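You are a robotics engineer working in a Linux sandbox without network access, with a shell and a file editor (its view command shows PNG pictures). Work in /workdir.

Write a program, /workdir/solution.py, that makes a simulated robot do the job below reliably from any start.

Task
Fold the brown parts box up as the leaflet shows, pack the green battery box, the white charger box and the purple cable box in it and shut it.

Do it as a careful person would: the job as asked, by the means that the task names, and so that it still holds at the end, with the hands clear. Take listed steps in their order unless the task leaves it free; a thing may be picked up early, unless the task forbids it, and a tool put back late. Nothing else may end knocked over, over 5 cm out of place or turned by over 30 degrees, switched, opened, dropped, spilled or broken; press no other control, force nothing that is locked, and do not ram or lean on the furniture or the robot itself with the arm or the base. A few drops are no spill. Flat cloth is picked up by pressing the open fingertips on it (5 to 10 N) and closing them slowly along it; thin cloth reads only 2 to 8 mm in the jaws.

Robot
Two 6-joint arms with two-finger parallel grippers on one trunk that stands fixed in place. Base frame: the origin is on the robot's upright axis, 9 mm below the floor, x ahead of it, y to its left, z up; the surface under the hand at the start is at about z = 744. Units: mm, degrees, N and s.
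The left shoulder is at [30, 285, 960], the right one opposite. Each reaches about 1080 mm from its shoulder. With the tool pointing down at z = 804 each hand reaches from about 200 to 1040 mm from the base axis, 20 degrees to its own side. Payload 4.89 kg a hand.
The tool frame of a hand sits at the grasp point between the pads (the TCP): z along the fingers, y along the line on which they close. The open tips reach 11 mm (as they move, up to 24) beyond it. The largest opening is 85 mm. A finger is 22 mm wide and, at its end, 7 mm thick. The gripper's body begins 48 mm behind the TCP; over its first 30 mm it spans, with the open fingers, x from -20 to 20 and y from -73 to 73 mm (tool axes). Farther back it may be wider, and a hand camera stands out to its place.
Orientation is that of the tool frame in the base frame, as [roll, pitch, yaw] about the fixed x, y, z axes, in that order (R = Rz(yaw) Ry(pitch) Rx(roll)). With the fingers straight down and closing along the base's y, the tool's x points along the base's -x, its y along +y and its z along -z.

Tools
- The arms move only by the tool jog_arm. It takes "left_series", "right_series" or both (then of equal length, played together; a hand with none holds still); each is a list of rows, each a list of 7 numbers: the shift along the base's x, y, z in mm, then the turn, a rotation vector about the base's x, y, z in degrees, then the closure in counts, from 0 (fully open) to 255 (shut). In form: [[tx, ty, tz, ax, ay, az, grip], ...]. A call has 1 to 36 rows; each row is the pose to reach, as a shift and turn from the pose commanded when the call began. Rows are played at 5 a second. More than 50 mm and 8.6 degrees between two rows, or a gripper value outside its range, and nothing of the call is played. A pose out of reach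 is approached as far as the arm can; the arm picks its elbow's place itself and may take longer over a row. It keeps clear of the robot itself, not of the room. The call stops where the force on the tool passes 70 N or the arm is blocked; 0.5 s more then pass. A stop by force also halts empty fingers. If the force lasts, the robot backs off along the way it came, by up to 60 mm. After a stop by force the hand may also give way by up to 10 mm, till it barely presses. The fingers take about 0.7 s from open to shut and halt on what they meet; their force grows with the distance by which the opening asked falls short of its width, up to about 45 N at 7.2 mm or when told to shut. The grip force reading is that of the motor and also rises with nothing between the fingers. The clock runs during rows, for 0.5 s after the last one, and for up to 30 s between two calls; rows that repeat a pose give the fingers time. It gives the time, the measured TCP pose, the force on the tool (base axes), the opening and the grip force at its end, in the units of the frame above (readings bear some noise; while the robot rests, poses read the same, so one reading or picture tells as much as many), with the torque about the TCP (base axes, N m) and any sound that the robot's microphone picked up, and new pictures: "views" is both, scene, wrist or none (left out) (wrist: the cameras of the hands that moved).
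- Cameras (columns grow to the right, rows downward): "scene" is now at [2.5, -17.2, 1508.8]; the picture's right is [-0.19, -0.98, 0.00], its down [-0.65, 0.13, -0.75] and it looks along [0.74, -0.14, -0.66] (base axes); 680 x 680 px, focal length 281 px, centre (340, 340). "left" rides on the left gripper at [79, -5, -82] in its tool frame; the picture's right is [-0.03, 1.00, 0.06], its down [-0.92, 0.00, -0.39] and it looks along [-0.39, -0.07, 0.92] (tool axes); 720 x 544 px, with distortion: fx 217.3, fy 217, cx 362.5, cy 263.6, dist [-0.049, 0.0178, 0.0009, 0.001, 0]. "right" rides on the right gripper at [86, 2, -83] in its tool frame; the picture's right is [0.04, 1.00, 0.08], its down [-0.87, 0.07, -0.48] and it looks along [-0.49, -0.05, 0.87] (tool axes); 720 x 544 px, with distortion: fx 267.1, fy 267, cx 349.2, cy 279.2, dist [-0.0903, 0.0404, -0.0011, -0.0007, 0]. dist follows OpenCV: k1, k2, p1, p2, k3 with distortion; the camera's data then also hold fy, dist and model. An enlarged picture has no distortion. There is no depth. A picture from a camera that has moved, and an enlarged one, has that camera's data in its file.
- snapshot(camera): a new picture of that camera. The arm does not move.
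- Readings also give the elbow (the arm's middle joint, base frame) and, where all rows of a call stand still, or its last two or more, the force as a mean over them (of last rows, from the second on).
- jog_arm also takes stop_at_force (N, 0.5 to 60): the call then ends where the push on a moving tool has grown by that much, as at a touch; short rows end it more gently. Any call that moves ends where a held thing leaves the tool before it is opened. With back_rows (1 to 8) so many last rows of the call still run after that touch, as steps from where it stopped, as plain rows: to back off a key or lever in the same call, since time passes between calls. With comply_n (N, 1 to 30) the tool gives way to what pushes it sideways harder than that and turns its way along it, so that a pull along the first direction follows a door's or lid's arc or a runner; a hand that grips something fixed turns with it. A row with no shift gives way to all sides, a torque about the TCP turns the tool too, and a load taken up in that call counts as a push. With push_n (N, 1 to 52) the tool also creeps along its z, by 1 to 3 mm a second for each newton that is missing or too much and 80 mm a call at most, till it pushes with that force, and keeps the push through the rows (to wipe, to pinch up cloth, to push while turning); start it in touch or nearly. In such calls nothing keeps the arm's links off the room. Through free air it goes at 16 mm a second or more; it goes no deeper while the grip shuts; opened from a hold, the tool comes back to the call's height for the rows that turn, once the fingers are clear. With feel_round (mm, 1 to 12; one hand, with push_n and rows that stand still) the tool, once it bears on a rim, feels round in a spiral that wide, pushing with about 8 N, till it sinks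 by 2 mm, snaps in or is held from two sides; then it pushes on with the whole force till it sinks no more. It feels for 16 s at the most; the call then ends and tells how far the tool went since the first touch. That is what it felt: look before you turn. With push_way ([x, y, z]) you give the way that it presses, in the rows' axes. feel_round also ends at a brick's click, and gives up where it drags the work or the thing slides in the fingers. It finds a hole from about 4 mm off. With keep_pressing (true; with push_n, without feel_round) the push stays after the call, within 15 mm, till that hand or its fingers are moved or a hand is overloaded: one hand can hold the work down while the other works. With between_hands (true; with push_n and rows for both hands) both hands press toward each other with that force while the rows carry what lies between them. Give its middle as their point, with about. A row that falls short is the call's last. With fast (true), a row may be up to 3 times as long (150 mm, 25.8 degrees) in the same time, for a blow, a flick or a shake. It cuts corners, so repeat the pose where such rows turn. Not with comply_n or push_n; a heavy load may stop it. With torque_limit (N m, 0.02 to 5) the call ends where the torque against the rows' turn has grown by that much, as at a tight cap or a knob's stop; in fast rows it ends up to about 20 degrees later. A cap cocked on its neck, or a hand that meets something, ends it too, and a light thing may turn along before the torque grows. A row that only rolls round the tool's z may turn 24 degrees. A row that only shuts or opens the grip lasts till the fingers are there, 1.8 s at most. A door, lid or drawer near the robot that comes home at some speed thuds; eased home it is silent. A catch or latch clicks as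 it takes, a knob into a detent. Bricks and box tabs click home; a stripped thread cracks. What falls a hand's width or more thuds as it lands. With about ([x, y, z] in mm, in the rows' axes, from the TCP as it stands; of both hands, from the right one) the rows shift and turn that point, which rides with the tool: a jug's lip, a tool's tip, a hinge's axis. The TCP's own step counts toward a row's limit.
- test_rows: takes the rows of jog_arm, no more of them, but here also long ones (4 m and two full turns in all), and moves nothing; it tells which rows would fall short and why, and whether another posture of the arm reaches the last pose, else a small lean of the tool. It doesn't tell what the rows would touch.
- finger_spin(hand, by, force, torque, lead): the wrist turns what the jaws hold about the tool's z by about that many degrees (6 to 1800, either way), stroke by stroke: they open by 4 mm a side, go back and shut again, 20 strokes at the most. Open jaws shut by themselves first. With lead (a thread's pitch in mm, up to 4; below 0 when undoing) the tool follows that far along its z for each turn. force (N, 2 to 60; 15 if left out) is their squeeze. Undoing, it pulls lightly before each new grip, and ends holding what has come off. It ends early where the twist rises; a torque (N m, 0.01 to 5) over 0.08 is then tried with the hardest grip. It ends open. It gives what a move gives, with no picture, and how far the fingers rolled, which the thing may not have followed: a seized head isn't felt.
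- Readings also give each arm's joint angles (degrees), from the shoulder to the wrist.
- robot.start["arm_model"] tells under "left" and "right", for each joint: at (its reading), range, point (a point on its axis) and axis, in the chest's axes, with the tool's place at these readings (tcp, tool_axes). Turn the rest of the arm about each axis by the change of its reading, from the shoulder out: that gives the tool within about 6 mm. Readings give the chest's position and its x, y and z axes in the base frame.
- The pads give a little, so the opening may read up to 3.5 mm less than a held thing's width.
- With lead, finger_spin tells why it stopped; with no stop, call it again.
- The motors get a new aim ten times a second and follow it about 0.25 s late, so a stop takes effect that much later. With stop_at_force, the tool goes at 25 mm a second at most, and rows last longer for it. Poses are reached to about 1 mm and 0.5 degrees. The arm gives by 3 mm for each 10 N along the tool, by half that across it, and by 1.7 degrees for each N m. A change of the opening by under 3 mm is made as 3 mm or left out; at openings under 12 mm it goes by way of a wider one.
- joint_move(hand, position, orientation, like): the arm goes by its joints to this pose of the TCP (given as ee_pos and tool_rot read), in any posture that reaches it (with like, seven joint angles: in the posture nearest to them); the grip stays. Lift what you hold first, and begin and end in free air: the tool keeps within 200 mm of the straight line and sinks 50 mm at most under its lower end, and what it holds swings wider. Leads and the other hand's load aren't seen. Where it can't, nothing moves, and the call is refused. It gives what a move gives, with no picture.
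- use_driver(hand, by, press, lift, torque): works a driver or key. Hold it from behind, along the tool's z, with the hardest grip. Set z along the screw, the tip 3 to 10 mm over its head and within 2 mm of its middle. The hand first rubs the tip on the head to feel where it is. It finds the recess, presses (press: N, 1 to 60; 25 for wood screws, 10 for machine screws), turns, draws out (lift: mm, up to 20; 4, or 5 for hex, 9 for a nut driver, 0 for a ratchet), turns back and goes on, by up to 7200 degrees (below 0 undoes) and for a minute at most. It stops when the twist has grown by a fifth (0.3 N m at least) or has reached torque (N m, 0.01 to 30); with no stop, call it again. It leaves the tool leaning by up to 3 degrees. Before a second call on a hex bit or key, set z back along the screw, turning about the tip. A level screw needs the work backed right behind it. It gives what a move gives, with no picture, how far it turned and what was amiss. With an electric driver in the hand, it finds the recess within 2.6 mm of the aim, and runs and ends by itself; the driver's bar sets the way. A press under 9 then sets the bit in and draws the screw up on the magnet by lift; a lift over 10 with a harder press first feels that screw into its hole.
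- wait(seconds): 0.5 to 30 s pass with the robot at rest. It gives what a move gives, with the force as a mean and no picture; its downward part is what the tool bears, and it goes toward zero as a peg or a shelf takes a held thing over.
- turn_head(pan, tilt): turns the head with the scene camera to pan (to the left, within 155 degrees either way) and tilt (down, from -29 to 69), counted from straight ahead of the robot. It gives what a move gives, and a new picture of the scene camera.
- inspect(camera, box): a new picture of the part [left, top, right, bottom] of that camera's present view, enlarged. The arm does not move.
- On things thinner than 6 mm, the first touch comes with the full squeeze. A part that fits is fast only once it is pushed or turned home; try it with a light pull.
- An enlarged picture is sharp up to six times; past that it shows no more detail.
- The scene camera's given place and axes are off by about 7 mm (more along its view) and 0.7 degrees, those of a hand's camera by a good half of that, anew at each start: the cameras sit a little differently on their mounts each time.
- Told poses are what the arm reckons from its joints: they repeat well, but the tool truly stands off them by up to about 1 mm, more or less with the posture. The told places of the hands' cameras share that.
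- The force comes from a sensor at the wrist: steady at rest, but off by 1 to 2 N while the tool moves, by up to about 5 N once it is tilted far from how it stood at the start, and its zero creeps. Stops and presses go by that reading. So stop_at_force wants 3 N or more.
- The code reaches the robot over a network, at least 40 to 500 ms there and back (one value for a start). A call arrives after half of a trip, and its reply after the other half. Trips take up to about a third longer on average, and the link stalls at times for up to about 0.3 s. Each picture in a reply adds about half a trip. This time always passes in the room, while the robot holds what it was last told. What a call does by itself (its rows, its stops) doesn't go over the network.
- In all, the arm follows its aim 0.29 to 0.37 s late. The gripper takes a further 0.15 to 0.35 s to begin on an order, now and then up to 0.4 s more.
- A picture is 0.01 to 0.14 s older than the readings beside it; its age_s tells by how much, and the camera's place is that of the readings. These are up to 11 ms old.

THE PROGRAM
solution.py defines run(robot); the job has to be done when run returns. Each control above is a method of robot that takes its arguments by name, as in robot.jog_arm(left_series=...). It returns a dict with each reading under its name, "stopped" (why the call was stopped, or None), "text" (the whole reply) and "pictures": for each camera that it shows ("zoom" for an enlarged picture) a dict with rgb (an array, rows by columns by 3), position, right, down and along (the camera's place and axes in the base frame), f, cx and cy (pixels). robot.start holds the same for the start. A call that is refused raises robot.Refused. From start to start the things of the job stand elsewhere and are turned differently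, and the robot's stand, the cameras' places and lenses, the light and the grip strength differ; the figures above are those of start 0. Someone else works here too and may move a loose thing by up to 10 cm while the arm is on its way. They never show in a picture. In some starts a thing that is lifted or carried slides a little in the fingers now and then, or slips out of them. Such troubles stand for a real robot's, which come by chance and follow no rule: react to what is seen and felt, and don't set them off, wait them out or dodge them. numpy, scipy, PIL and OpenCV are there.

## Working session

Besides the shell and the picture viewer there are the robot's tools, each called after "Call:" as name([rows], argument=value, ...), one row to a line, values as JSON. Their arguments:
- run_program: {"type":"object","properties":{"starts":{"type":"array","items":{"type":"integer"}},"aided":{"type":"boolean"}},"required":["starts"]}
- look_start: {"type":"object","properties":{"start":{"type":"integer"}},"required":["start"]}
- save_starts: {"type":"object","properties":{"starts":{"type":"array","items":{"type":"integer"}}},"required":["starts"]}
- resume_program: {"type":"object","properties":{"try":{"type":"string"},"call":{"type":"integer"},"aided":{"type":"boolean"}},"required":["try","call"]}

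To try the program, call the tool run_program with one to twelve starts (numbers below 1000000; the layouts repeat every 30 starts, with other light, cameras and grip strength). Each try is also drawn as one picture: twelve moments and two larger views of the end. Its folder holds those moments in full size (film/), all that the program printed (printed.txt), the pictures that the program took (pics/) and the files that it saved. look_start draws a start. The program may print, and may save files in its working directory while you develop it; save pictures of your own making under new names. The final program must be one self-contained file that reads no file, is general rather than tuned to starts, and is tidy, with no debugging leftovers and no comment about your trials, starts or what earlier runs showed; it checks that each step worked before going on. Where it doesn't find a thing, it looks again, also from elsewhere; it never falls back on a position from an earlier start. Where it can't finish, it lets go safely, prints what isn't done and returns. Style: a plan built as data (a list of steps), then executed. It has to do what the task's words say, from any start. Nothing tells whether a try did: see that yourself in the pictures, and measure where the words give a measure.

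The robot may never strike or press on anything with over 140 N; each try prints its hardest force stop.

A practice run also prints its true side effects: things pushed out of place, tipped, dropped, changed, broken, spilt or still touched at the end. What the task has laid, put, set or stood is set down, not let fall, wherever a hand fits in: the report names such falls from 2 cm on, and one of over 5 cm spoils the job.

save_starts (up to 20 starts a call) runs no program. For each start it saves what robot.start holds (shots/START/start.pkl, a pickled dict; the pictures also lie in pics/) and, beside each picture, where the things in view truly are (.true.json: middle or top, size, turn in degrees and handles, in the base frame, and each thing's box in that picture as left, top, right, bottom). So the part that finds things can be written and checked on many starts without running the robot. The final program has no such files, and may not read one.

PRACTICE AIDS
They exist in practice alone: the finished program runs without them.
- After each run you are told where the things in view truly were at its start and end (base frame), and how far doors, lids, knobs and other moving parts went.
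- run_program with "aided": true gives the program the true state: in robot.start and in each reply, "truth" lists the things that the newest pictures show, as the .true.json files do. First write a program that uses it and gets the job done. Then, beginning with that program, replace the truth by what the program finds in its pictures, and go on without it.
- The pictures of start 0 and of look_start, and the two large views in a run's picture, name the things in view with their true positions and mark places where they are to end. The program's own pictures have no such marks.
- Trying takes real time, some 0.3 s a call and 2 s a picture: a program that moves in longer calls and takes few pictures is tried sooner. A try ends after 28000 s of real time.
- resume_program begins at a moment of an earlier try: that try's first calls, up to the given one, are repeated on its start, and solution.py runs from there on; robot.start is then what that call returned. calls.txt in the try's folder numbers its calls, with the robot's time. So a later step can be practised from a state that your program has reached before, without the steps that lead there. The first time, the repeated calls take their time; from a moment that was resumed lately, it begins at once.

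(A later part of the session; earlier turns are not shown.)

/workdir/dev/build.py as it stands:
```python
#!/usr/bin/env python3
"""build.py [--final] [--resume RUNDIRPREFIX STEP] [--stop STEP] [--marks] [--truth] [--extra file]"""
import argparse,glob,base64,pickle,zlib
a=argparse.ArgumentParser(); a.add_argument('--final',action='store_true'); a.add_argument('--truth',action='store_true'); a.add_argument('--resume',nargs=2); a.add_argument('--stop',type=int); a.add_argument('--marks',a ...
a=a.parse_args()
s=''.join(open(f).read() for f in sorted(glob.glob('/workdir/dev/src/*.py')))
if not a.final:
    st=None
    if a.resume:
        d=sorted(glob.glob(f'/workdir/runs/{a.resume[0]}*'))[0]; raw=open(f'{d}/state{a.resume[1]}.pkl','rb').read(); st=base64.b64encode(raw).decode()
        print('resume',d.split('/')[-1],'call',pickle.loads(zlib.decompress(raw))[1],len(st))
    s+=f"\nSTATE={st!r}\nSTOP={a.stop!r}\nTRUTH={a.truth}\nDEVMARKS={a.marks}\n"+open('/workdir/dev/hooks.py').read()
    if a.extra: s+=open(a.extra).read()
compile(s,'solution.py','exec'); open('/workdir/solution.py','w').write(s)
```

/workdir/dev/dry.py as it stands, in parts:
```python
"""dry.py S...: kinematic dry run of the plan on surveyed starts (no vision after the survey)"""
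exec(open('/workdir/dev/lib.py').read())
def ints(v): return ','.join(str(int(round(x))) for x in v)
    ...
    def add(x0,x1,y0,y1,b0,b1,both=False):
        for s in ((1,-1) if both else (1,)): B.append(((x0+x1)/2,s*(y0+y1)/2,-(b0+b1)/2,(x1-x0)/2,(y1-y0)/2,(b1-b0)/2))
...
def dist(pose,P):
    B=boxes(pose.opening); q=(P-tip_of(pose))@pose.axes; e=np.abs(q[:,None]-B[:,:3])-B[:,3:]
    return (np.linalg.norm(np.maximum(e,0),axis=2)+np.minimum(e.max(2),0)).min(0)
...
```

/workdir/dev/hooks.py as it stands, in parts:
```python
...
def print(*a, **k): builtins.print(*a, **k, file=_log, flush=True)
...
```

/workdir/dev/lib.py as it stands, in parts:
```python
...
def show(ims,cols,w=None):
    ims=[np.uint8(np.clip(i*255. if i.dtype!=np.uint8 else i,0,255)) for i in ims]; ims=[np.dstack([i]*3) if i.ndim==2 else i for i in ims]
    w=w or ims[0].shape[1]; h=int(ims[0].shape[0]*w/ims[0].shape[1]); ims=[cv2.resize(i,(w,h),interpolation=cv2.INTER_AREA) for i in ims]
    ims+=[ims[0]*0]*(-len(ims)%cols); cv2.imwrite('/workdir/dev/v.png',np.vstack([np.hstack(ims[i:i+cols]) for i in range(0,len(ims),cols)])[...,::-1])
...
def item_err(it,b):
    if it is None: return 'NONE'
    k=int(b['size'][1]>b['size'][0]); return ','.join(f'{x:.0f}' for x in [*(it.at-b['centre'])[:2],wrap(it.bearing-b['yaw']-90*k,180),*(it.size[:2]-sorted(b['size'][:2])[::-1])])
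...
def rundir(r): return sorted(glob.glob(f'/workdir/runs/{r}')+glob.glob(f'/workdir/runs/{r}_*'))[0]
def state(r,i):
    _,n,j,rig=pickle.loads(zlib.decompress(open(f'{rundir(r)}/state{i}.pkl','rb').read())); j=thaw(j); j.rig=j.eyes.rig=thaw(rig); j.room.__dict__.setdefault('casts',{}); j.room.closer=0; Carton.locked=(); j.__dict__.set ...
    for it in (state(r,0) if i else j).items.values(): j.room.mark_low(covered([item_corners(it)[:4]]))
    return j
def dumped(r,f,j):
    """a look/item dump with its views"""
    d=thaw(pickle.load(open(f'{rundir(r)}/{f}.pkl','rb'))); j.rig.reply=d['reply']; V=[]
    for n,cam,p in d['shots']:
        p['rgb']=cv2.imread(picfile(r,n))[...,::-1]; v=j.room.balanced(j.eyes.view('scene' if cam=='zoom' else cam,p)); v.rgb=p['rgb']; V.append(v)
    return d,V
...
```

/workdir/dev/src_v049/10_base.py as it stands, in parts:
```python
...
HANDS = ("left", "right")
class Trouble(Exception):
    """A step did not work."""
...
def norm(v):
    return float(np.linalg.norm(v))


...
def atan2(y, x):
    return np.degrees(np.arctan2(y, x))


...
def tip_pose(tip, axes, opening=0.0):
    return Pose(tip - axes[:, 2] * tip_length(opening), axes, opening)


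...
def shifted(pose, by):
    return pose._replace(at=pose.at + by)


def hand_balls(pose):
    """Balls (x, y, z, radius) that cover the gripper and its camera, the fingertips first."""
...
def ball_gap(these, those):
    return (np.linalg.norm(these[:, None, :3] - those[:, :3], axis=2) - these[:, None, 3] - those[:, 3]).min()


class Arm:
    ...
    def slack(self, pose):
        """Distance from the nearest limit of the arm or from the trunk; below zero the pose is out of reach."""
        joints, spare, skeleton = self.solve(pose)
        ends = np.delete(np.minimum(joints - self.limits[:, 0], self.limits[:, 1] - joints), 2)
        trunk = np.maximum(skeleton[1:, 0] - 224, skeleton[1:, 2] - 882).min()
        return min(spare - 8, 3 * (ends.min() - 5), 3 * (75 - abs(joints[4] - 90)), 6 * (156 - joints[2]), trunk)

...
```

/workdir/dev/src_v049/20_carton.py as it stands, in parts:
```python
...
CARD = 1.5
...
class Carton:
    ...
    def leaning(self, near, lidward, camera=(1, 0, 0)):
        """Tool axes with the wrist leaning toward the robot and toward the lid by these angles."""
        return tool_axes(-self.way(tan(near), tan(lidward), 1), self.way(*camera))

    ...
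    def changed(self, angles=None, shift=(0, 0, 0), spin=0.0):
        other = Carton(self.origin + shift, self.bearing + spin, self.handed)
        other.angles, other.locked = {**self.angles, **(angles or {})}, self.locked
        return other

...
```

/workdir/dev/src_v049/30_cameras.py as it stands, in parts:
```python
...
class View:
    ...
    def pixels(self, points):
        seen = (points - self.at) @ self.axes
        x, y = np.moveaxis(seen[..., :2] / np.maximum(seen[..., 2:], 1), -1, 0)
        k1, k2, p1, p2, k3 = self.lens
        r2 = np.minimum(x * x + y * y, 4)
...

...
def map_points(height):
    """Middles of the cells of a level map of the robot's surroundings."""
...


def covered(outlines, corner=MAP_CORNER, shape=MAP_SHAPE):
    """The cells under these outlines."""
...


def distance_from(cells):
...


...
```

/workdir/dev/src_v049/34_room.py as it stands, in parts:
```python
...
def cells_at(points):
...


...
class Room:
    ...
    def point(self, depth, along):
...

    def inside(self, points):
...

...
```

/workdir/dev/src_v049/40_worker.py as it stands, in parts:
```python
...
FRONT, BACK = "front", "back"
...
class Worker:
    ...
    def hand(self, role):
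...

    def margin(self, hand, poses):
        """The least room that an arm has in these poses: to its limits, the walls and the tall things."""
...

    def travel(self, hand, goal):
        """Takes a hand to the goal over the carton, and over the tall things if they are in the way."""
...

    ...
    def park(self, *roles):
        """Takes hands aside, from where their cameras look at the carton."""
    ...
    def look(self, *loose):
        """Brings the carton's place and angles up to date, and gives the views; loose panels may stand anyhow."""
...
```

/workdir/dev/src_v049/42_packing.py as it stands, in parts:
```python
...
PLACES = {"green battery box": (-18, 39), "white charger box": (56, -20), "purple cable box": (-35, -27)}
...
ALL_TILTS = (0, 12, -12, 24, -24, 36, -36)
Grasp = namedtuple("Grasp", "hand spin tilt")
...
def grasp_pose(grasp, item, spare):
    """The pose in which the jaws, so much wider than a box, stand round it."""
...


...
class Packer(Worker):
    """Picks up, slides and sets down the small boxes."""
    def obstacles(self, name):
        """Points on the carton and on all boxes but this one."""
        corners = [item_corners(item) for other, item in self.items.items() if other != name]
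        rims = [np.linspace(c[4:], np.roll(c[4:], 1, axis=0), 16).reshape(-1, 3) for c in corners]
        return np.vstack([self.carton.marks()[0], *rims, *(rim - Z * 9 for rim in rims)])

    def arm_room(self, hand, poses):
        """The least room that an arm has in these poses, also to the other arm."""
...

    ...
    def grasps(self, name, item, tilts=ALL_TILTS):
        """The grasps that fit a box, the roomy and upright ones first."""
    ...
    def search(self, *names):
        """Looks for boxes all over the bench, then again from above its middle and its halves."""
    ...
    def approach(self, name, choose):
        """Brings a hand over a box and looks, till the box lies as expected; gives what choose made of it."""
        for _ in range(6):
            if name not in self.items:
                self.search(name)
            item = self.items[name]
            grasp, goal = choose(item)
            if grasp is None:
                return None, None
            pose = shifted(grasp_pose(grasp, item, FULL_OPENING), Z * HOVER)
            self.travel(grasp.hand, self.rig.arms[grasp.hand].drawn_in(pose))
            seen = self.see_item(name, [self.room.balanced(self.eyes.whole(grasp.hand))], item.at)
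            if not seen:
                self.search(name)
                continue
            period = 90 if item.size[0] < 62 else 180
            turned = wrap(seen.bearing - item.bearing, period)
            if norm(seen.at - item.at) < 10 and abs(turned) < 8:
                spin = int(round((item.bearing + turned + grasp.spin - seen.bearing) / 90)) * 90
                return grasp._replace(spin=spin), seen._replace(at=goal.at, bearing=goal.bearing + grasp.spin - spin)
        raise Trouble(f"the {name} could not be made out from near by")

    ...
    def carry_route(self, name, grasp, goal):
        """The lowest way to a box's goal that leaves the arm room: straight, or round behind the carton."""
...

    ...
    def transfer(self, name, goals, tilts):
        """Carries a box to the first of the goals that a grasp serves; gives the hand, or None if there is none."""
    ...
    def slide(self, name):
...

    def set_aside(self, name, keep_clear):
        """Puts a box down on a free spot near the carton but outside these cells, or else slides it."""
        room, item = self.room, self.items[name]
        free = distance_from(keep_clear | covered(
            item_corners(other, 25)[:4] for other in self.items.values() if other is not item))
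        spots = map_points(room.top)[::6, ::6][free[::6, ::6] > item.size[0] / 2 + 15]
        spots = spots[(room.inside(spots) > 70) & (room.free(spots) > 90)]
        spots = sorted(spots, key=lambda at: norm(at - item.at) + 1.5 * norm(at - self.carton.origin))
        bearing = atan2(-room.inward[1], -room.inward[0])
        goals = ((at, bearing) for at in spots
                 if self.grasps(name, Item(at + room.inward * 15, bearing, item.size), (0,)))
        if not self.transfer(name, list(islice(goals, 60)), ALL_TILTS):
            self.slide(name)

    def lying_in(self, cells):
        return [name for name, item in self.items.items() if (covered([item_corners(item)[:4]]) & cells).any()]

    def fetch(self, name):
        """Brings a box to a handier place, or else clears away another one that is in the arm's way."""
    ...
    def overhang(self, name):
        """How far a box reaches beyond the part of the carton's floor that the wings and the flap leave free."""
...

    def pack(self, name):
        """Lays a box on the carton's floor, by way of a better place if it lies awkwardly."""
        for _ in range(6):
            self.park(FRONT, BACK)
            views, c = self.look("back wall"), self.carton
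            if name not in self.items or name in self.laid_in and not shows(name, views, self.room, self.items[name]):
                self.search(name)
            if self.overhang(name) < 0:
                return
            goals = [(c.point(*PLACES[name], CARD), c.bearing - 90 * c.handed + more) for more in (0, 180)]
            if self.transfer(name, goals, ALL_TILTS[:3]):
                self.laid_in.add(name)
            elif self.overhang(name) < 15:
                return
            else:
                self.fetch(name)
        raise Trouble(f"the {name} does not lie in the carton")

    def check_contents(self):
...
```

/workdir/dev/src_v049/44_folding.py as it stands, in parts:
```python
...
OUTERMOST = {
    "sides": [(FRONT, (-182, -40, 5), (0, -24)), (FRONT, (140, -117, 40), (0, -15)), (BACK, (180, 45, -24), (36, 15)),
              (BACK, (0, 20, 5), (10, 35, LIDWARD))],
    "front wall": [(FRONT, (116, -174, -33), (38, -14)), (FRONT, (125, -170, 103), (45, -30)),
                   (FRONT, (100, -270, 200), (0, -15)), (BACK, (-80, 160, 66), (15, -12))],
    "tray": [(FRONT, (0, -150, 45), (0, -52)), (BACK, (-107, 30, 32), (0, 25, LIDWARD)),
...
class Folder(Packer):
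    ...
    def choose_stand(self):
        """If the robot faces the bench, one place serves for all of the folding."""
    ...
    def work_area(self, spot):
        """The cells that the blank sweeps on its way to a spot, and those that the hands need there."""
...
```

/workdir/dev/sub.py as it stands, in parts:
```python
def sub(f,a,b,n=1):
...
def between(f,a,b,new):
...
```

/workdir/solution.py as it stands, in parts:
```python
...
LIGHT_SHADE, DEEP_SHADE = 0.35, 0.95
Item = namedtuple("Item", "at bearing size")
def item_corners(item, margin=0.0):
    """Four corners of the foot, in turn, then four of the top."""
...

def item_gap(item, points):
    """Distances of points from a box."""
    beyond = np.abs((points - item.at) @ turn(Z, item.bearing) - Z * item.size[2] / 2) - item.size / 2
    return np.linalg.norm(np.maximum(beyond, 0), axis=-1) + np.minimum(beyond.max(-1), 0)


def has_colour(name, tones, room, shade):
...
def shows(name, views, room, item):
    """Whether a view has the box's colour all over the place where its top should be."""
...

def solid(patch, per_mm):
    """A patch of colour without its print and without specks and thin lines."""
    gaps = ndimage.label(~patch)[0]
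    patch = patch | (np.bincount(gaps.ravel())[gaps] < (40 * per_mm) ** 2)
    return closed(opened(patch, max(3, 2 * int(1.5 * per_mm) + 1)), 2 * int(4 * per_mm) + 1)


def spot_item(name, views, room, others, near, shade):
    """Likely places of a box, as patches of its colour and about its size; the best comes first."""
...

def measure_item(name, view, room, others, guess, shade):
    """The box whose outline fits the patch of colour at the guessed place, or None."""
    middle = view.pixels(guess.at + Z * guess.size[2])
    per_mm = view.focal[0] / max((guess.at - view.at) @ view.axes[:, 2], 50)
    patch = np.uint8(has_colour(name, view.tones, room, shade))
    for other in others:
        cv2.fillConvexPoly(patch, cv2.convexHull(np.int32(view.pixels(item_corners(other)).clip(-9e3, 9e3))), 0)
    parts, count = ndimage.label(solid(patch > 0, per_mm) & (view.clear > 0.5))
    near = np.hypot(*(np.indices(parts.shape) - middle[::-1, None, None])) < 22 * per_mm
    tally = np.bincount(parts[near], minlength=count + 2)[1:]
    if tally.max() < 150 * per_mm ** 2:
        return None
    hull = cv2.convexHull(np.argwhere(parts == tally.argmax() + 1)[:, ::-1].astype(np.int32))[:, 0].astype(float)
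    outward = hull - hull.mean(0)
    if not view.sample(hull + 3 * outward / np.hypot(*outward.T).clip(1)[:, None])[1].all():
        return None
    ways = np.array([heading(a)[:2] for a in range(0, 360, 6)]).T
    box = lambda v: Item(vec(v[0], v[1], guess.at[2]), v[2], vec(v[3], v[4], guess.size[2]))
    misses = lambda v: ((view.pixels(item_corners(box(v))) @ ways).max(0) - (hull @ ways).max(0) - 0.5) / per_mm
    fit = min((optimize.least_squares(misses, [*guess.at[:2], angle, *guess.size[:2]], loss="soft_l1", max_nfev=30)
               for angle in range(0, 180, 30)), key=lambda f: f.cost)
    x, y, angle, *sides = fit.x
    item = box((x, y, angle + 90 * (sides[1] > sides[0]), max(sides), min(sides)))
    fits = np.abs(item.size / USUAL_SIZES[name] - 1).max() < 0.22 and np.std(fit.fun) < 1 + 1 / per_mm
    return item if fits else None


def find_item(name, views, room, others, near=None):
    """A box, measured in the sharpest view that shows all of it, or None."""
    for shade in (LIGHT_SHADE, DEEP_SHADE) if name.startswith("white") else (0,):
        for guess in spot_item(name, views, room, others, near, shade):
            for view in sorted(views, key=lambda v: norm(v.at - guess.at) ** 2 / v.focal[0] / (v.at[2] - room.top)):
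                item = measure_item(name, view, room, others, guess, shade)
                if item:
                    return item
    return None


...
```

```bash
cd /workdir/dev && cat > /tmp/e.py <<'E'
exec(open('/workdir/dev/sub.py').read())
between('42','    def set_aside(self','    def lying_in(self','''    def free_places(self, name, keep_clear):
        """Places for a box outside these cells, square to the bench; the roomy ones near the carton come first."""
        room, item = self.room, self.items[name]
        free = distance_from(keep_clear | covered(
            item_corners(other, 25)[:4] for other in self.items.values() if other is not item))
        square = Item(Z * 0, atan2(-room.inward[1], -room.inward[0]), item.size)
        spots = map_points(room.top)[::4, ::4].reshape(-1, 3)
        rims = spots[:, None] + item_rim(square)
        spots = spots[(np.minimum(free[cells_at(rims)], room.inside(rims)).min(1) > 15) & (room.free(spots) > 90)]

        def cost(at):
            cramped = max(0, item.size[0] / 2 + 15 - free[cells_at(at)], 70 - room.inside(at))
            return norm(at - item.at) + 1.5 * norm(at - self.carton.origin) + 5 * cramped

        return [square._replace(at=at) for at in sorted(spots, key=cost)]

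    def set_aside(self, name, keep_clear):
        """Puts a box down outside these cells, if possible where an upright hand gets at it, or else slides it."""
        for tilts in (0,), ALL_TILTS[:5]:
            goals = (place[:2] for place in self.free_places(name, keep_clear)
                     if self.grasps(name, place._replace(at=place.at + self.room.inward * 15), tilts))
            if self.transfer(name, list(islice(goals, 130)), ALL_TILTS):
                return
        self.slide(name)

''')
sub('42','''        corners = [item_corners(item) for other, item in self.items.items() if other != name]
        rims = [np.linspace(c[4:], np.roll(c[4:], 1, axis=0), 16).reshape(-1, 3) for c in corners]
''','''        rims = [item_rim(item) for other, item in self.items.items() if other != name]
''')
sub('36','''def item_gap(item''','''def item_rim(item):
    """Points all round the top."""
    top = item_corners(item)[4:]
    return np.linspace(top, np.roll(top, 1, axis=0), 16).reshape(-1, 3)


def item_gap(item''')
E
cat sub.py; python3 /tmp/e.py; grep -n "def set_aside" -B3 -A14 src/42_packing.py; grep -n "^CELL\|^MAP_" src/*.py; time SKIP=x python3 dry.py -3 050_start153; cat mc.py
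```

```text
def sub(f,a,b,n=1):
    import glob
    f=glob.glob('/workdir/dev/src/'+f+'*')[0]; s=open(f).read(); assert s.count(a)>=1,(f,a); open(f,'w').write(s.replace(a,b) if n==0 else s.replace(a,b,n))
def between(f,a,b,new):
    import glob
    f=glob.glob('/workdir/dev/src/'+f+'*')[0]; s=open(f).read(); i=s.index(a); j=s.index(b,i+1) if b else len(s); open(f,'w').write(s[:i]+new+s[j:])
265-
266-        return [square._replace(at=at) for at in sorted(spots, key=cost)]
267-
268:    def set_aside(self, name, keep_clear):
269-        """Puts a box down outside these cells, if possible where an upright hand gets at it, or else slides it."""
270-        for tilts in (0,), ALL_TILTS[:5]:
271-            goals = (place[:2] for place in self.free_places(name, keep_clear)
272-                     if self.grasps(name, place._replace(at=place.at + self.room.inward * 15), tilts))
273-            if self.transfer(name, list(islice(goals, 130)), ALL_TILTS):
274-                return
275-        self.slide(name)
276-
277-    def lying_in(self, cells):
278-        return [name for name, item in self.items.items() if (covered([item_corners(item)[:4]]) & cells).any()]
279-
280-    def fetch(self, name):
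281-        """Brings a box to a handier place, or else clears away another one that is in the arm's way."""
282-        by_carton = distance_from(covered(map(self.carton.outline, PANELS))) < 45
src/30_cameras.py:86:CELL = 4.0
src/30_cameras.py:87:MAP_CORNER = vec(100, -1200)
src/30_cameras.py:88:MAP_SHAPE = (330, 600)

 050_start153  spot 740,101 g [23] TROUBLE the purple cable box does not  [24] TROUBLE the purple cable box does not """mc.py SEED N: dry packing of one box from random places, in rooms of real runs"""
import sys; ARGS=sys.argv[1:]; sys.argv=['x','0']
exec(open('/workdir/dev/dry.py').read())
rng=np.random.default_rng(int(ARGS[0])); runs=[d.split('/')[-2] for d in sorted(glob.glob('/workdir/runs/03*/state20.pkl'))]; DID=[]
def slide(j,n):
    hand,pose,shift=next(j.slides(n),[None]*3)
    if not hand: raise Trouble('no hand')
    j.travel(hand,short_of(pose)); j.rig.move(hand,[shifted(pose,Z*12),pose,shifted(pose,shift)],20); j.rise(hand,HOVER); j.items[n]=j.items[n]._replace(at=j.items[n].at+shift); j.park(FRONT,BACK); DID.append('S')
Packer.slide=slide
def pick(j,n,g,old=Packer.pick): DID.append('P'); old(j,n,g)
Packer.pick=pick; tally={}
for k in range(int(ARGS[1])):
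    r=runs[rng.integers(len(runs))] if k else '031_start32'; J[0]=None; j=state(r,20); J[0]=j; j.see_item=lambda n,*a:j.items[n]; j.eyes.whole=lambda h:None; j.room.balanced=lambda v:v
    step=[q for q in PLAN if q.stand!=ASKEW][21+rng.integers(3)*(k>0)]; n=step.options['name']; it=j.items[n]
    while k:
        it=it._replace(at=j.room.point(rng.uniform(60,470),rng.uniform(j.room.ends[0]+110,j.room.ends[1]-150)),bearing=rng.uniform(0,180)); P=j.obstacles(n); P[:,2]=it.at[2]+5
        if item_gap(it,P).min()>15 and j.room.free(item_corners(it)).min()>25 and norm(it.at[:2])<1190: break
    j.items[n]=it; DID.clear(); REP.clear(); t0=time.time(); res='ok'
    try: carry_out(j,step)
    except Trouble as t: res=str(t)[-22:]
    key=''.join(DID)+' '+res; tally[key]=tally.get(key,0)+1; bad='; '.join(f'{a} {v:.0f}' for a,(v,i) in REP.items() if v<-4)
    if res!='ok' or bad or not k or time.time()-t0>25: print(r[-2:],n[0],ints(np.array(j.room.local(it.at))-(0,j.room.ends[0])),'free%.0f'%j.room.free(it.at),key,bad,'%.0fs'%(time.time()-t0),flush=True)
print(tally)
real	0m16.737s
user	0m16.639s
sys	0m0.267s
```

```bash
cd /workdir/dev && cat > /tmp/b.py <<'E'
import sys; sys.argv=['x','-3']
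exec(open('/workdir/dev/dry.py').read().split('for s in sys.argv[2:]')[0])
def tr(j,name,goals,tilts,old=Packer.transfer):
    it=j.items[name]
    if name[0]=='p' and len(goals)==2 and not hasattr(j,'said'):
        j.said=1
        for g in j.grasps(name,it,tilts):
            for at,b in goals:
                goal=it._replace(at=at,bearing=b-g.spin); ps=[shifted(grasp_pose(g, goal, 9), Z * up) for up in (0, 80)]
                other=HANDS[g.hand=='left']
                print('\n',g,'room',round(j.arm_room(g.hand,ps)),'slack',[round(j.rig.arms[g.hand].slack(p)) for p in ps],'route',round(j.arm_room(g.hand,j.carry_route(name,g,goal))),end='')
    r=old(j,name,goals,tilts); print('\n T',name[0],ints(it.at[:2]),len(goals),r,ints(j.items[name].at[:2]),end=''); return r
Packer.transfer=tr
sys.argv=['x','-3','050_start153']
exec('for s in sys.argv[2:]'+open('/workdir/dev/dry.py').read().split('for s in sys.argv[2:]')[1])
print(ints(j.carton.origin))
E
python3 /tmp/b.py | head -40
```

```text
 050_start153  spot 740,101 g
 T g 844,215 27 left 884,368
 T g 884,368 2 left 828,84
 T w 844,-464 2 right 759,149
 Grasp(hand='right', spin=0, tilt=0) room -65 slack [-57, -65] route 3
 Grasp(hand='right', spin=0, tilt=0) room -65 slack [-57, -65] route 3
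 Grasp(hand='right', spin=0, tilt=12) room -109 slack [-100, -109] route 1
 Grasp(hand='right', spin=0, tilt=12) room -25 slack [-18, -25] route 2
 Grasp(hand='right', spin=0, tilt=-12) room -25 slack [-18, -25] route 1
 Grasp(hand='right', spin=0, tilt=-12) room -109 slack [-100, -109] route 2
 T p 740,-468 2 None 740,-468
 T p 740,-468 130 right 772,-256
 T p 772,-256 2 None 772,-256
 T p 772,-256 130 right 772,-256
 T p 772,-256 2 None 772,-256
 T p 772,-256 130 right 772,-256
 T p 772,-256 2 None 772,-256
 T p 772,-256 130 right 772,-256
 T p 772,-256 2 None 772,-256
 T p 772,-256 130 right 772,-256
 T p 772,-256 2 None 772,-256
 T p 772,-256 130 right 772,-256 [23] TROUBLE the purple cable box does not 
 T p 772,-256 2 None 772,-256
 T p 772,-256 130 right 772,-256
 T p 772,-256 2 None 772,-256
 T p 772,-256 130 right 772,-256
 T p 772,-256 2 None 772,-256
 T p 772,-256 130 right 772,-256
 T p 772,-256 2 None 772,-256
 T p 772,-256 130 right 772,-256
 T p 772,-256 2 None 772,-256
 T p 772,-256 130 right 772,-256
 T p 772,-256 2 None 772,-256
 T p 772,-256 130 right 772,-256 [24] TROUBLE the purple cable box does not 813,131,743
```

```bash
cd /workdir/dev && cat > /tmp/b.py <<'E'
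import sys; sys.argv=['x','-3']
exec(open('/workdir/dev/dry.py').read().split('for s in sys.argv[2:]')[0])
said=set()
def tr(j,name,goals,tilts,old=Packer.transfer):
    it=j.items[name]
    if len(goals)==2 and name not in said:
        said.add(name); print('\n',name)
        P=j.obstacles(name); things = np.column_stack([P, np.where(P[:, 2] > j.room.top + 3, -2, -np.inf)])
        for at,b in goals:
            print([(t,round(ball_gap(hand_balls(p),things)),round(dist(p,P[P[:,2]>j.room.top+3]).min())) for t in sorted(ALL_TILTS) for p in [grasp_pose(Grasp('right',0,t),it._replace(at=at,bearing=b),9)]])
    return old(j,name,goals,tilts)
Packer.transfer=tr
sys.argv=['x','-3','050_start153']
exec('for s in sys.argv[2:]'+open('/workdir/dev/dry.py').read().split('for s in sys.argv[2:]')[1])
E
python3 /tmp/b.py | head -40; grep -n "def hand_balls" -A22 src/10_base.py; grep -n "def rock_back" -A28 src/44_folding.py
```

```text
 050_start153  spot 740,101 g
 green battery box
[(-36, -10, -6), (-24, 10, 12), (-12, 16, 13), (0, 17, 16), (12, 12, 10), (24, 7, 4), (36, -1, -2)]
[(-36, -1, -2), (-24, 7, 4), (-12, 12, 10), (0, 17, 16), (12, 16, 13), (24, 16, 12), (36, 15, 11)]

 white charger box
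[(-36, -1, -2), (-24, 1, -2), (-12, 3, -1), (0, 2, -1), (12, 2, -1), (24, 1, -2), (36, -1, -2)]
[(-36, -1, -2), (-24, 1, -2), (-12, 2, -1), (0, 2, -1), (12, 3, -1), (24, 1, -2), (36, -1, -2)]

 purple cable box
[(-36, -11, -5), (-24, -1, -2), (-12, 0, -3), (0, 0, -2), (12, 0, -2), (24, -1, -2), (36, -4, -2)]
[(-36, -4, -2), (-24, -1, -2), (-12, 0, -2), (0, 0, -2), (12, 0, -3), (24, -1, -2), (36, -4, -3)]
 [23] TROUBLE the purple cable box does not  [24] TROUBLE the purple cable box does not 127:def hand_balls(pose):
128-    """Balls (x, y, z, radius) that cover the gripper and its camera, the fingertips first."""
129-    half, tip = pose.opening / 2, tip_length(pose.opening)
130-    fingers = [(half + 4, tip - 9, 12), (half + 5, tip - 25, 12), (half + 7, tip - 41, 13),
131-               (0.8 * half + 18, tip - 59, 19), (0.45 * half + 36, -58, 22), (35, -76, 27)]
132-    balls = np.array([(0, s * y, z, r) for y, z, r in fingers for s in (1, -1)] + [
133-        (0, 0, -76, 28), (0, 0, -118, 42), (-40, 0, -101, 21), (0, 0, -160, 42), (0, 0, -200, 44),
134-        (82, 0, -97, 23)])
135-    return np.column_stack([balls[:, :3] @ pose.axes.T + pose.at, balls[:, 3]])
136-
137-
138-def ball_gap(these, those):
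139-    return (np.linalg.norm(these[:, None, :3] - those[:, :3], axis=2) - these[:, None, 3] - those[:, 3]).min()
140-
141-
142-class Arm:
143-    """Closed-form kinematics of one arm; the right arm is solved as the left one's mirror image."""
144-
145-    def __init__(self, hand, start):
146-        model = start["arm_model"][hand]
147-        self.mirror = vec(1, 1 if hand == "left" else -1, 1)
148-        points = np.array(model["point"]) * self.mirror
149-        tcp = np.array(model["tcp"]) * self.mirror
372:    def rock_back(self, to):
373-        """Takes the near wing, sets the carton back on its floor and draws it clear of the bench's edge."""
374-        self.look("floor")
375-        c, hand = self.carton, self.hand(BACK)
376-        pose = tip_pose(c.point(97.5, 225, 22), c.leaning(0, 35, LIDWARD))
377-        pivot, axis = c.point(0, 79.5, 0), cross(c.way(*LIDWARD), Z)
378-        path = [Pose(pivot + turn(axis, angle) @ (pose.at - pivot), turn(axis, angle) @ pose.axes, 0)
379-                for angle in spaced(max(0, c.angles["back wall"] - c.angles["floor"]), c.angles["back wall"] + 11, 4)]
380-        inward = self.spot.point(*to, 0) - c.origin
381-        self.travel(hand, path[0]._replace(opening=46))
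382-        self.grip(hand, 0)
383-        self.rig.move(hand, [*path, shifted(path[-1], inward)], 15)
384-        self.unpinch(hand)
385-        self.carton = c.changed({"floor": 0, "back wall": c.angles["back wall"] + 4}, inward)
386-        self.park(BACK)
387-        self.look("back wall")
388-        if self.room.inside(self.carton.marks()[0]).min() < 8:
389-            raise Trouble("the carton still stands at the bench's edge")
390-
391-    def shut(self, x=0, lean_near=0):
392-        """Swings the lid over against a finger stop, then bends the flap in and lowers it behind the front wall."""
393-        def behind_lid(swing):
394-            wall, lean, y = keyed([(10, 10, 52, 262), (40, 40, 52, 258), (82, 75, 58, 240), (117, 89, 60, 205),
395-                                   (146, 89, 60, 200)], swing)
396-            bent = c.changed({"back wall": wall, "lid": swing - wall})
397-            return bearing_on(bent, "lid", x, y, c.leaning(lean_near, lean, LIDWARD))
398-
399-        def round_corner(swing, flap, opening=48, lever=24):
400-            """One fingertip lies on the lid and the other on the flap."""
```

```bash
cd /workdir/dev && cat > /tmp/e.py <<'E'
exec(open('/workdir/dev/sub.py').read())
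sub('42','''        for _ in range(6):
            self.park(FRONT, BACK)
            views, c''','''        for attempt in range(6):
            self.park(FRONT, BACK)
            views, c''')
sub('42','ALL_TILTS[:3]):','ALL_TILTS[:5 if attempt else 3]):')
E
python3 /tmp/e.py; python3 dry.py -3 050_start153; cat > /tmp/c.py <<'E'
exec(open('/workdir/dev/lib.py').read())
out=[]
for f in sorted(glob.glob('/workdir/runs/0[3-5]*/state1.pkl')):
    r=f.split('/')[-2]
    try: j=state(r,1); out.append(f'{r[4:].replace("start","")}:{ints(j.spot.origin[:2])}')
    except Exception as e: pass
print(' '.join(out))
j=state('050_start153',1); room=j.room; c=j.carton
for dy in (-60,-30,0,30):
    spot=j.spot.changed(shift=room.leftward*dy)
    print(dy,[int(j.margin(j.hand(role), [tip_pose(spot.point(*tip), spot.leaning(*lean))])) for part in OUTERMOST for role, tip, lean in OUTERMOST[part]], j.lying_in(j.work_area(spot)))
E
python3 /tmp/c.py
```

```text
 050_start153  spot 740,101 g20:642,46 32:691,89 33:730,-6 35:717,38 36:675,53 43:669,-119 46:641,-46 53:626,66 58:624,75 30:662,161 34:696,44 39:660,116 40:655,205 41:675,47 44:681,59 62:691,85 45:699,20 48:651,146 49:669,106 51:669,-145 52:657,79 54:656,71 59:644,97 60:665,61 68:723,-20 70:655,207 92:686,148 121:700,-1 122:685,178 130:656,204 132:638,79 138:654,204 140:643,50 145:671,137 148:624,63 152:681,211 156:677,55 162:639,94 163:671,-67 165:701,51 148:625,48 153:740,101 154:695,57 155:718,41 182:683,207
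-60 [15, 154, 103, 78, 123, 121, 181, 149, 75, 88, 130, 84, 88, 94, 96, 104, 62, 74, 61, 60, 71] ['green battery box']
-30 [21, 154, 107, 78, 123, 116, 182, 132, 77, 74, 125, 84, 93, 97, 101, 104, 73, 78, 75, 73, 70] ['green battery box']
0 [25, 154, 112, 78, 123, 114, 182, 115, 80, 59, 112, 84, 97, 99, 105, 104, 84, 83, 75, 75, 69] ['green battery box']
30 [28, 154, 116, 78, 123, 110, 183, 97, 83, 43, 98, 84, 99, 102, 109, 104, 95, 88, 75, 75, 69] ['green battery box']
```

```bash
cd /workdir/dev && nproc; R=$(ls -d ../runs/0[3-5]*/state0.pkl | cut -d/ -f3 | tr '\n' ' '); echo $R | wc -w; time (echo $R | xargs -n 4 -P 8 python3 dry.py -5 2>&1 | grep -v '^$' | sed 's/_start/:/' | cut -c1-170)
```

```text
2
51
 033:51  spot 675,-71 g
 033:52  spot 658,64 
 033:54  spot 657,56 g
 033:59  spot 645,68 pw
 031:36  spot 675,53 g
 031:43  spot 673,-59 p
 031:46  spot 641,-46 p
 031:53  spot 628,51 g
 031:58  spot 624,60 g
 032:30  spot 665,56 pw
 032:34  spot 696,44 g
 032:38  spot 730,68 g
 030:20  spot 642,46 g
 031:32  spot 684,194 p <lean 57,160,-120,208,9,50 > Sg
 031:33  spot 740,99 g
 031:35  spot 717,38 
 032:39  spot 659,86 g
 032:40  spot 655,205 p
 032:41  spot 680,2 gp <lean 45,180,-180,0,25,31 > Sw
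 032:44  spot 681,59 
 032:62  spot 682,205 p <lean 57,148,-120,208,9,54 > Sg
 033:45  spot 698,50 p
 033:48  spot 656,236 g [23] TROUBLE the purple cable box does not  [24] TROUBLE the purple cable box does not 
 033:49  spot 669,106 
 039:86  spot 55,-97 gw  spot 55,-217   spot 80,-37   spot 55,143 pw
 041:148  spot 624,63  [7] F room -14Traceback (most recent call last):
  File "/workdir/dev/dry.py", line 55, in <module>
    try: carry_out(j,step)
         ~~~~~~~~~^^^^^^^^
  File "/workdir/dev/src/50_plan.py", line 112, in carry_out
    step.skill(folder, **step.options)
    ~~~~~~~~~~^^^^^^^^^^^^^^^^^^^^^^^^
  File "/workdir/dev/src/42_packing.py", line 303, in pack
    if self.overhang(name) < 0:
       ~~~~~~~~~~~~~^^^^^^
  File "/workdir/dev/src/42_packing.py", line 294, in overhang
    return (np.abs(self.carton.local(item_corners(self.items[name]))[:, :2] - (0, 5)) - (93, 71)).max()
                                                  ~~~~~~~~~~^^^^^^
KeyError: 'green battery box'
 033:60  spot 665,61 pw
 033:68  spot 729,69 g
 033:70  spot 655,207 p [23] TROUBLE the purple cable box does not  [24] TROUBLE the purple cable box does not 
 033:92  spot 683,193 p <lean 57,148,-120,208,5,56 > Sg
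 047:116  spot 55,-89 gw  spot 55,-209   spot 80,-29   spot 55,151 pw
 047:156  spot 677,55 g
 047:162  spot 639,94 Traceback (most recent call last):
  File "/workdir/dev/dry.py", line 55, in <module>
    try: carry_out(j,step)
         ~~~~~~~~~^^^^^^^^
  File "/workdir/dev/src/50_plan.py", line 112, in carry_out
    step.skill(folder, **step.options)
    ~~~~~~~~~~^^^^^^^^^^^^^^^^^^^^^^^^
  File "/workdir/dev/src/42_packing.py", line 303, in pack
    if self.overhang(name) < 0:
       ~~~~~~~~~~~~~^^^^^^
  File "/workdir/dev/src/42_packing.py", line 294, in overhang
    return (np.abs(self.carton.local(item_corners(self.items[name]))[:, :2] - (0, 5)) - (93, 71)).max()
                                                  ~~~~~~~~~~^^^^^^
KeyError: 'green battery box'
 050:154  spot 695,57 g
 050:155  spot 718,41 
 050:182  spot 683,207 p <lean 54,152,-120,208,1,63 > Sg
 035:56  spot 55,-89 gw  spot 55,-209   spot 80,-29   spot 55,151 pw
 039:121  spot 700,-1 g <lean 54,104,-42,236,40,46 > Sw <lean 57,144,-184,154,23,24 > Sp
 039:122  spot 683,208 p <lean 57,152,-120,208,-3,61 > Sg
 039:130  spot 656,204 p
 047:165  spot 701,51 p
 048:116  spot 55,-85 gw  spot 55,-205   spot 80,-25   spot 55,155 pw
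 050:148  spot 625,48 g
 050:153  spot 740,101 g
 039:132  spot 638,79 
 039:138  spot 656,234 g [23] TROUBLE the purple cable box does not  [24] TROUBLE the purple cable box does not 
 039:140  spot 643,50 g
 039:145  spot 672,152 pw
real	4m49.076s
user	9m27.471s
sys	0m3.327s
```

```bash
cd /workdir/dev && cat > /tmp/d.py <<'E'
exec(open('/workdir/dev/lib.py').read())
r='050_start155'; j=state(r,21); name='white charger box'
print(j.items[name])
d,V=dumped(r,'item318w',j); print(d.keys(),len(V))
others=[i for n,i in j.items.items() if n!=name]; ims=[]; v=V[0]
m=np.int32(v.pixels(j.items[name].at)); print(m)
cut=lambda im: im[max(0,m[1]-100):m[1]+100,max(0,m[0]-150):m[0]+150]
ims.append(cut(v.rgb)); ims.append(cut(v.clear))
for shade in (LIGHT_SHADE,DEEP_SHADE):
    G=spot_item(name,V,j.room,others,j.items[name].at,shade); print(shade,[ints(g.at) for g in G],[measure_item(name,v,j.room,others,g,shade) for g in G])
    ims.append(cut(has_colour(name,v.tones,j.room,shade)*1.))
show(ims,2,450)
E
python3 /tmp/d.py
```

```text
Item(at=array([1093.7, -363.1,  739.9]), bearing=np.float64(193.193518347475), size=array([50.1, 45.6, 24. ]))
dict_keys(['shots', 'reply', 'carton', 'items', 'near', 'name', 'got', 'true']) 1
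[364 198]
0.35 ['1088,-368,740', '1080,-288,740'] [None, None]
0.95 ['1088,-368,740', '1080,-288,740'] [None, None]
```

View /workdir/dev/v.png

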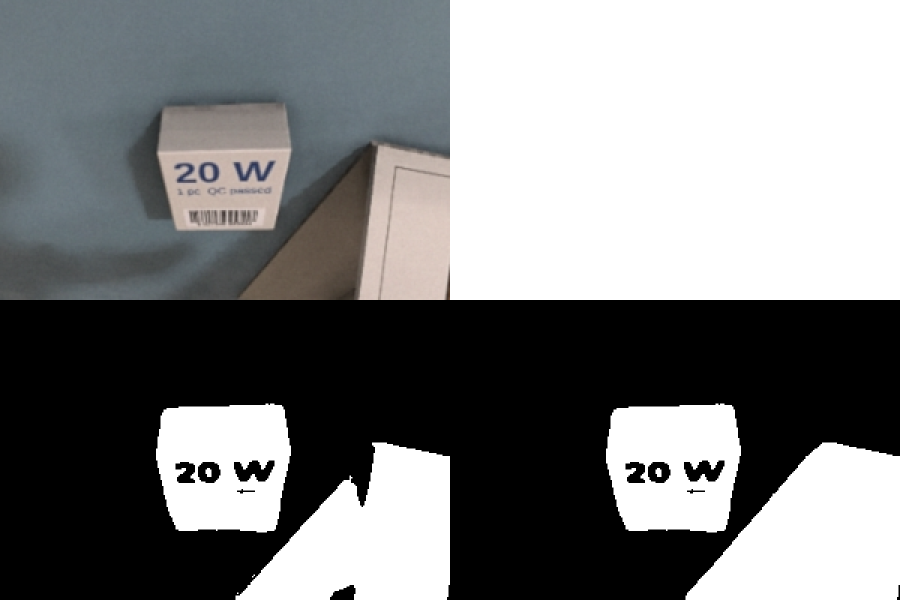

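```bash
cd /workdir/dev && cat > /tmp/e.py <<'E'
exec(open('/workdir/dev/sub.py').read())
sub('36','''def solid(patch, per_mm):
    """A patch of colour without its print and without specks and thin lines."""''','''def solid(patch, per_mm, bridge):
    """A patch of colour without its print, without specks and thin lines, and with gaps of some width bridged."""''')
sub('36','2 * int(4 * per_mm) + 1)','2 * int(bridge / 2 * per_mm) + 1)')
sub('36','def measure_item(name, view, room, others, guess, shade):','def measure_item(name, view, room, others, guess, shade, bridge):')
sub('36','solid(patch > 0, per_mm)','solid(patch > 0, per_mm, bridge)')
sub('36','''                item = measure_item(name, view, room, others, guess, shade)
                if item:
                    return item
''','''                for bridge in 8, 0:
                    item = measure_item(name, view, room, others, guess, shade, bridge)
                    if item:
                        return item
''')
E
python3 /tmp/e.py; cat > /tmp/d.py <<'E'
exec(open('/workdir/dev/lib.py').read())
r='050_start155'; j=state(r,21); name='white charger box'
for f in sorted(glob.glob(rundir(r)+'/item3*w.pkl')):
    d,V=dumped(r,f.split('/')[-1][:-4],j); others=[i for n,i in d['items'].items() if n!=name]
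    print(f[-9:],len(V),item_err(d['got'],d['true']),'->',item_err(find_item(name,V,j.room,others,d['near']),d['true']))
E
python3 /tmp/d.py
cat > /tmp/b.py <<'E'
import sys; R=sys.argv[1:]; sys.argv=['x','-3']
exec(open('/workdir/dev/dry.py').read().split('for s in sys.argv[2:]')[0])
def tr(j,name,goals,tilts,old=Packer.transfer):
    it=j.items[name]; j.n=getattr(j,'n',0)+(name[0]=='p' and len(goals)==2)
    if name[0]=='p' and len(goals)==2 and j.n==2:
        for g in j.grasps(name,it,tilts):
            for at,b in goals:
                goal=it._replace(at=at,bearing=b-g.spin); ps=[shifted(grasp_pose(g, goal, 9), Z * up) for up in (0, 80)]
                if j.arm_room(g.hand,ps)>-40: print('\n',g,'room',round(j.arm_room(g.hand,ps)),'slack',[round(j.rig.arms[g.hand].slack(p)) for p in ps],'route',round(j.arm_room(g.hand,j.carry_route(name,g,goal))),end='')
    if j.n>2: raise Trouble('stop')
    r=old(j,name,goals,tilts); print('\n T',name[0],ints(it.at[:2]),len(goals),r,ints(j.items[name].at[:2]),end=''); return r
Packer.transfer=tr
sys.argv=['x','-3',*R]
exec('for s in sys.argv[2:]'+open('/workdir/dev/dry.py').read().split('for s in sys.argv[2:]')[1])
print(ints(j.carton.origin))
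for r in R:
  j=state(r,0); j.choose_stand(); room=j.room
  for dy in (-90,-60,-30,0):
    spot=j.spot.changed(shift=room.leftward*dy)
    print(dy,[int(j.margin(j.hand(role), [tip_pose(spot.point(*tip), spot.leaning(*lean))])) for part in OUTERMOST for role, tip, lean in OUTERMOST[part]], [n[0] for n in j.lying_in(j.work_area(spot))])
E
python3 /tmp/b.py 039_start138 033_start70
```

```text
m318w.pkl 1 NONE -> 1,0,1,-2,1
m323w.pkl 4 NONE -> NONE
m328w.pkl 4 -0,1,0,-1,1 -> -0,1,0,-1,1
m332w.pkl 1 NONE -> 1,1,1,-2,1
m337w.pkl 4 NONE -> NONE
m342w.pkl 4 -0,1,0,-1,1 -> -0,1,0,-1,1
m346w.pkl 1 NONE -> 1,1,1,-2,1
m351w.pkl 4 NONE -> NONE
m356w.pkl 4 -0,1,0,-1,1 -> -0,1,0,-1,1
m360w.pkl 1 NONE -> 1,1,1,-2,1
m365w.pkl 4 NONE -> NONE
m370w.pkl 4 -0,1,0,-1,1 -> -0,1,0,-1,1
m374w.pkl 1 NONE -> 1,1,1,-2,1
m379w.pkl 4 NONE -> NONE
m384w.pkl 4 -0,1,0,-1,1 -> -0,1,0,-1,1
m388w.pkl 1 NONE -> 1,1,1,-1,1
m393w.pkl 4 NONE -> NONE
m398w.pkl 4 -0,1,0,-1,1 -> -0,1,0,-1,1

 039_start138  spot 656,234 g
 T g 673,109 33 right 948,-384
 T g 948,-384 2 right 744,219
 T w 889,-479 2 right 674,283
 T p 828,-592 2 None 828,-592
 T p 828,-592 130 right 756,-112
 Grasp(hand='right', spin=0, tilt=24) room -21 slack [-18, -21] route 2
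 Grasp(hand='right', spin=0, tilt=-24) room -21 slack [-18, -21] route 2
 Grasp(hand='right', spin=180, tilt=24) room -21 slack [-18, -21] route 2
 Grasp(hand='right', spin=180, tilt=-24) room -21 slack [-18, -21] route 2
 T p 756,-112 2 None 756,-112
 T p 756,-112 130 right 756,-112 [23] TROUBLE stop [24] TROUBLE stop
 033_start70  spot 655,207 p
 T p 812,206 116 right 772,-576
 T g 570,-601 2 right 742,187
 T w 986,-472 2 right 676,255
 T p 772,-576 2 None 772,-576
 T p 772,-576 130 right 724,-144
 Grasp(hand='right', spin=0, tilt=12) room -32 slack [-25, -32] route 1
 Grasp(hand='right', spin=0, tilt=-12) room -32 slack [-25, -32] route 2
 Grasp(hand='right', spin=0, tilt=24) room -2 slack [2, -2] route 1
 Grasp(hand='right', spin=0, tilt=-24) room -2 slack [2, -2] route 1
 Grasp(hand='right', spin=180, tilt=12) room -32 slack [-25, -32] route 2
 Grasp(hand='right', spin=180, tilt=-12) room -32 slack [-25, -32] route 1
 Grasp(hand='right', spin=180, tilt=24) room -2 slack [2, -2] route 1
 Grasp(hand='right', spin=180, tilt=-24) room -2 slack [2, -2] route 1
 T p 724,-144 2 None 724,-144
 T p 724,-144 130 right 724,-144 [23] TROUBLE stop [24] TROUBLE stop730,234,740
-90 [24, 154, 32, 78, 41, 14, 184, 158, 86, 114, 130, 84, 141, 15, 27, 104, 28, 87, 75, 72, 69] ['g']
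-60 [20, 154, 35, 78, 33, 16, 185, 144, 90, 96, 130, 84, 137, 18, 31, 104, 30, 93, 75, 72, 69] ['g']
-30 [26, 154, 39, 78, 26, 20, 186, 123, 90, 77, 130, 84, 142, 20, 36, 104, 33, 99, 68, 64, 69] ['g']
0 [27, 154, 42, 78, 20, 28, 188, 102, 90, 58, 120, 84, 145, 23, 40, 104, 35, 105, 71, 67, 70] ['g']
-90 [32, 154, 22, 78, 54, 25, 184, 158, 86, 118, 130, 84, 145, 3, 6, 88, 14, 87, 75, 75, 69] ['p']
-60 [32, 154, 27, 78, 47, 27, 185, 158, 90, 118, 130, 84, 145, 7, 12, 93, 18, 94, 75, 75, 69] ['p']
-30 [29, 154, 32, 78, 41, 32, 186, 146, 90, 103, 130, 84, 145, 11, 18, 98, 22, 100, 76, 76, 69] ['p']
0 [31, 154, 37, 78, 37, 40, 188, 124, 90, 83, 130, 84, 145, 15, 23, 103, 26, 107, 77, 77, 70] ['p']
```

```bash
cd /workdir/dev && cat > /tmp/e.py <<'E'
exec(open('/workdir/dev/sub.py').read())
between('42','    def pack(self','    def check_contents(self','''    def make_way(self, point):
        """Takes the hand that is nearer to a point farther out, so that the other one can reach across."""
        hand = min(HANDS, key=lambda option: norm(self.rig.aim[option].at - point))
        away = self.room.leftward * (1 if hand == "left" else -1)
        poses = [shifted(self.rig.aim[hand], away * far + self.room.inward * ahead)
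                 for far in range(360, -1, -60) for ahead in (0, 80, 160)]
        self.travel(hand, max(poses, key=lambda pose: min(self.margin(hand, [pose]), 20)))

    def lay_in(self, name):
        """Carries a box to its place in the carton; if that is far off, with more lean or with the other hand."""
        c = self.carton
        goals = [(c.point(*PLACES[name], CARD), c.bearing - 90 * c.handed + more) for more in (0, 180)]
        hand = self.transfer(name, goals, ALL_TILTS[:3])
        if not hand and self.grasps(name, self.items[name], (0,)):
            self.make_way(self.items[name].at)
            hand = self.transfer(name, goals, ALL_TILTS[:5])
        return hand

    def pack(self, name):
        """Lays a box on the carton's floor, by way of a better place if it lies awkwardly."""
        for _ in range(6):
            self.park(FRONT, BACK)
            views = self.look("back wall")
            if name not in self.items or name in self.laid_in and not shows(name, views, self.room, self.items[name]):
                self.search(name)
            if self.overhang(name) < 0:
                return
            if self.lay_in(name):
                self.laid_in.add(name)
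            elif self.overhang(name) < 15:
                return
            else:
                self.fetch(name)
        raise Trouble(f"the {name} does not lie in the carton")

''')
E
python3 /tmp/e.py; cat > /tmp/b.py <<'E'
import sys; R=sys.argv[1:]; sys.argv=['x','-3']
exec(open('/workdir/dev/dry.py').read().split('for s in sys.argv[2:]')[0])
def pick(j,n,g,old=Packer.pick): print(' P'+n[0],g.hand[0],g.tilt,ints(j.items[n].at[:2]),end=';'); old(j,n,g)
Packer.pick=pick
def mw(j,p,old=Packer.make_way): old(j,p); print(' way',end='')
Packer.make_way=mw
sys.argv=['x','-3',*R]
exec('for s in sys.argv[2:]'+open('/workdir/dev/dry.py').read().split('for s in sys.argv[2:]')[1])
E
cp /tmp/b.py dryp.py; python3 dryp.py 039_start138 033_start70 & python3 dryp.py 033_start48 050_start153; wait
```

```text
 033_start48  spot 656,236 g Pg r 0 673,110; Pg r -12 948,-384; Pw r 12 889,-477; way Pp r 0 829,-592; way Pp l 0 756,-112;
 050_start153  spot 740,101 g Pg l 0 844,215; Pg l 0 884,368; Pw r 0 844,-464; way Pp r 24 740,-468;
 039_start138  spot 656,234 g Pg r 0 673,109; Pg r -12 948,-384; Pw r 12 889,-479; way Pp r 0 828,-592; way Pp l 0 756,-112;
 033_start70  spot 655,207 p Pp r 36 812,206; Pg r 12 570,-601; Pw r -12 986,-472; way Pp r 0 772,-576; way Pp l 0 724,-144;
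```

```bash
cd /workdir/dev && python3 build.py
```

```text
(no output)
```

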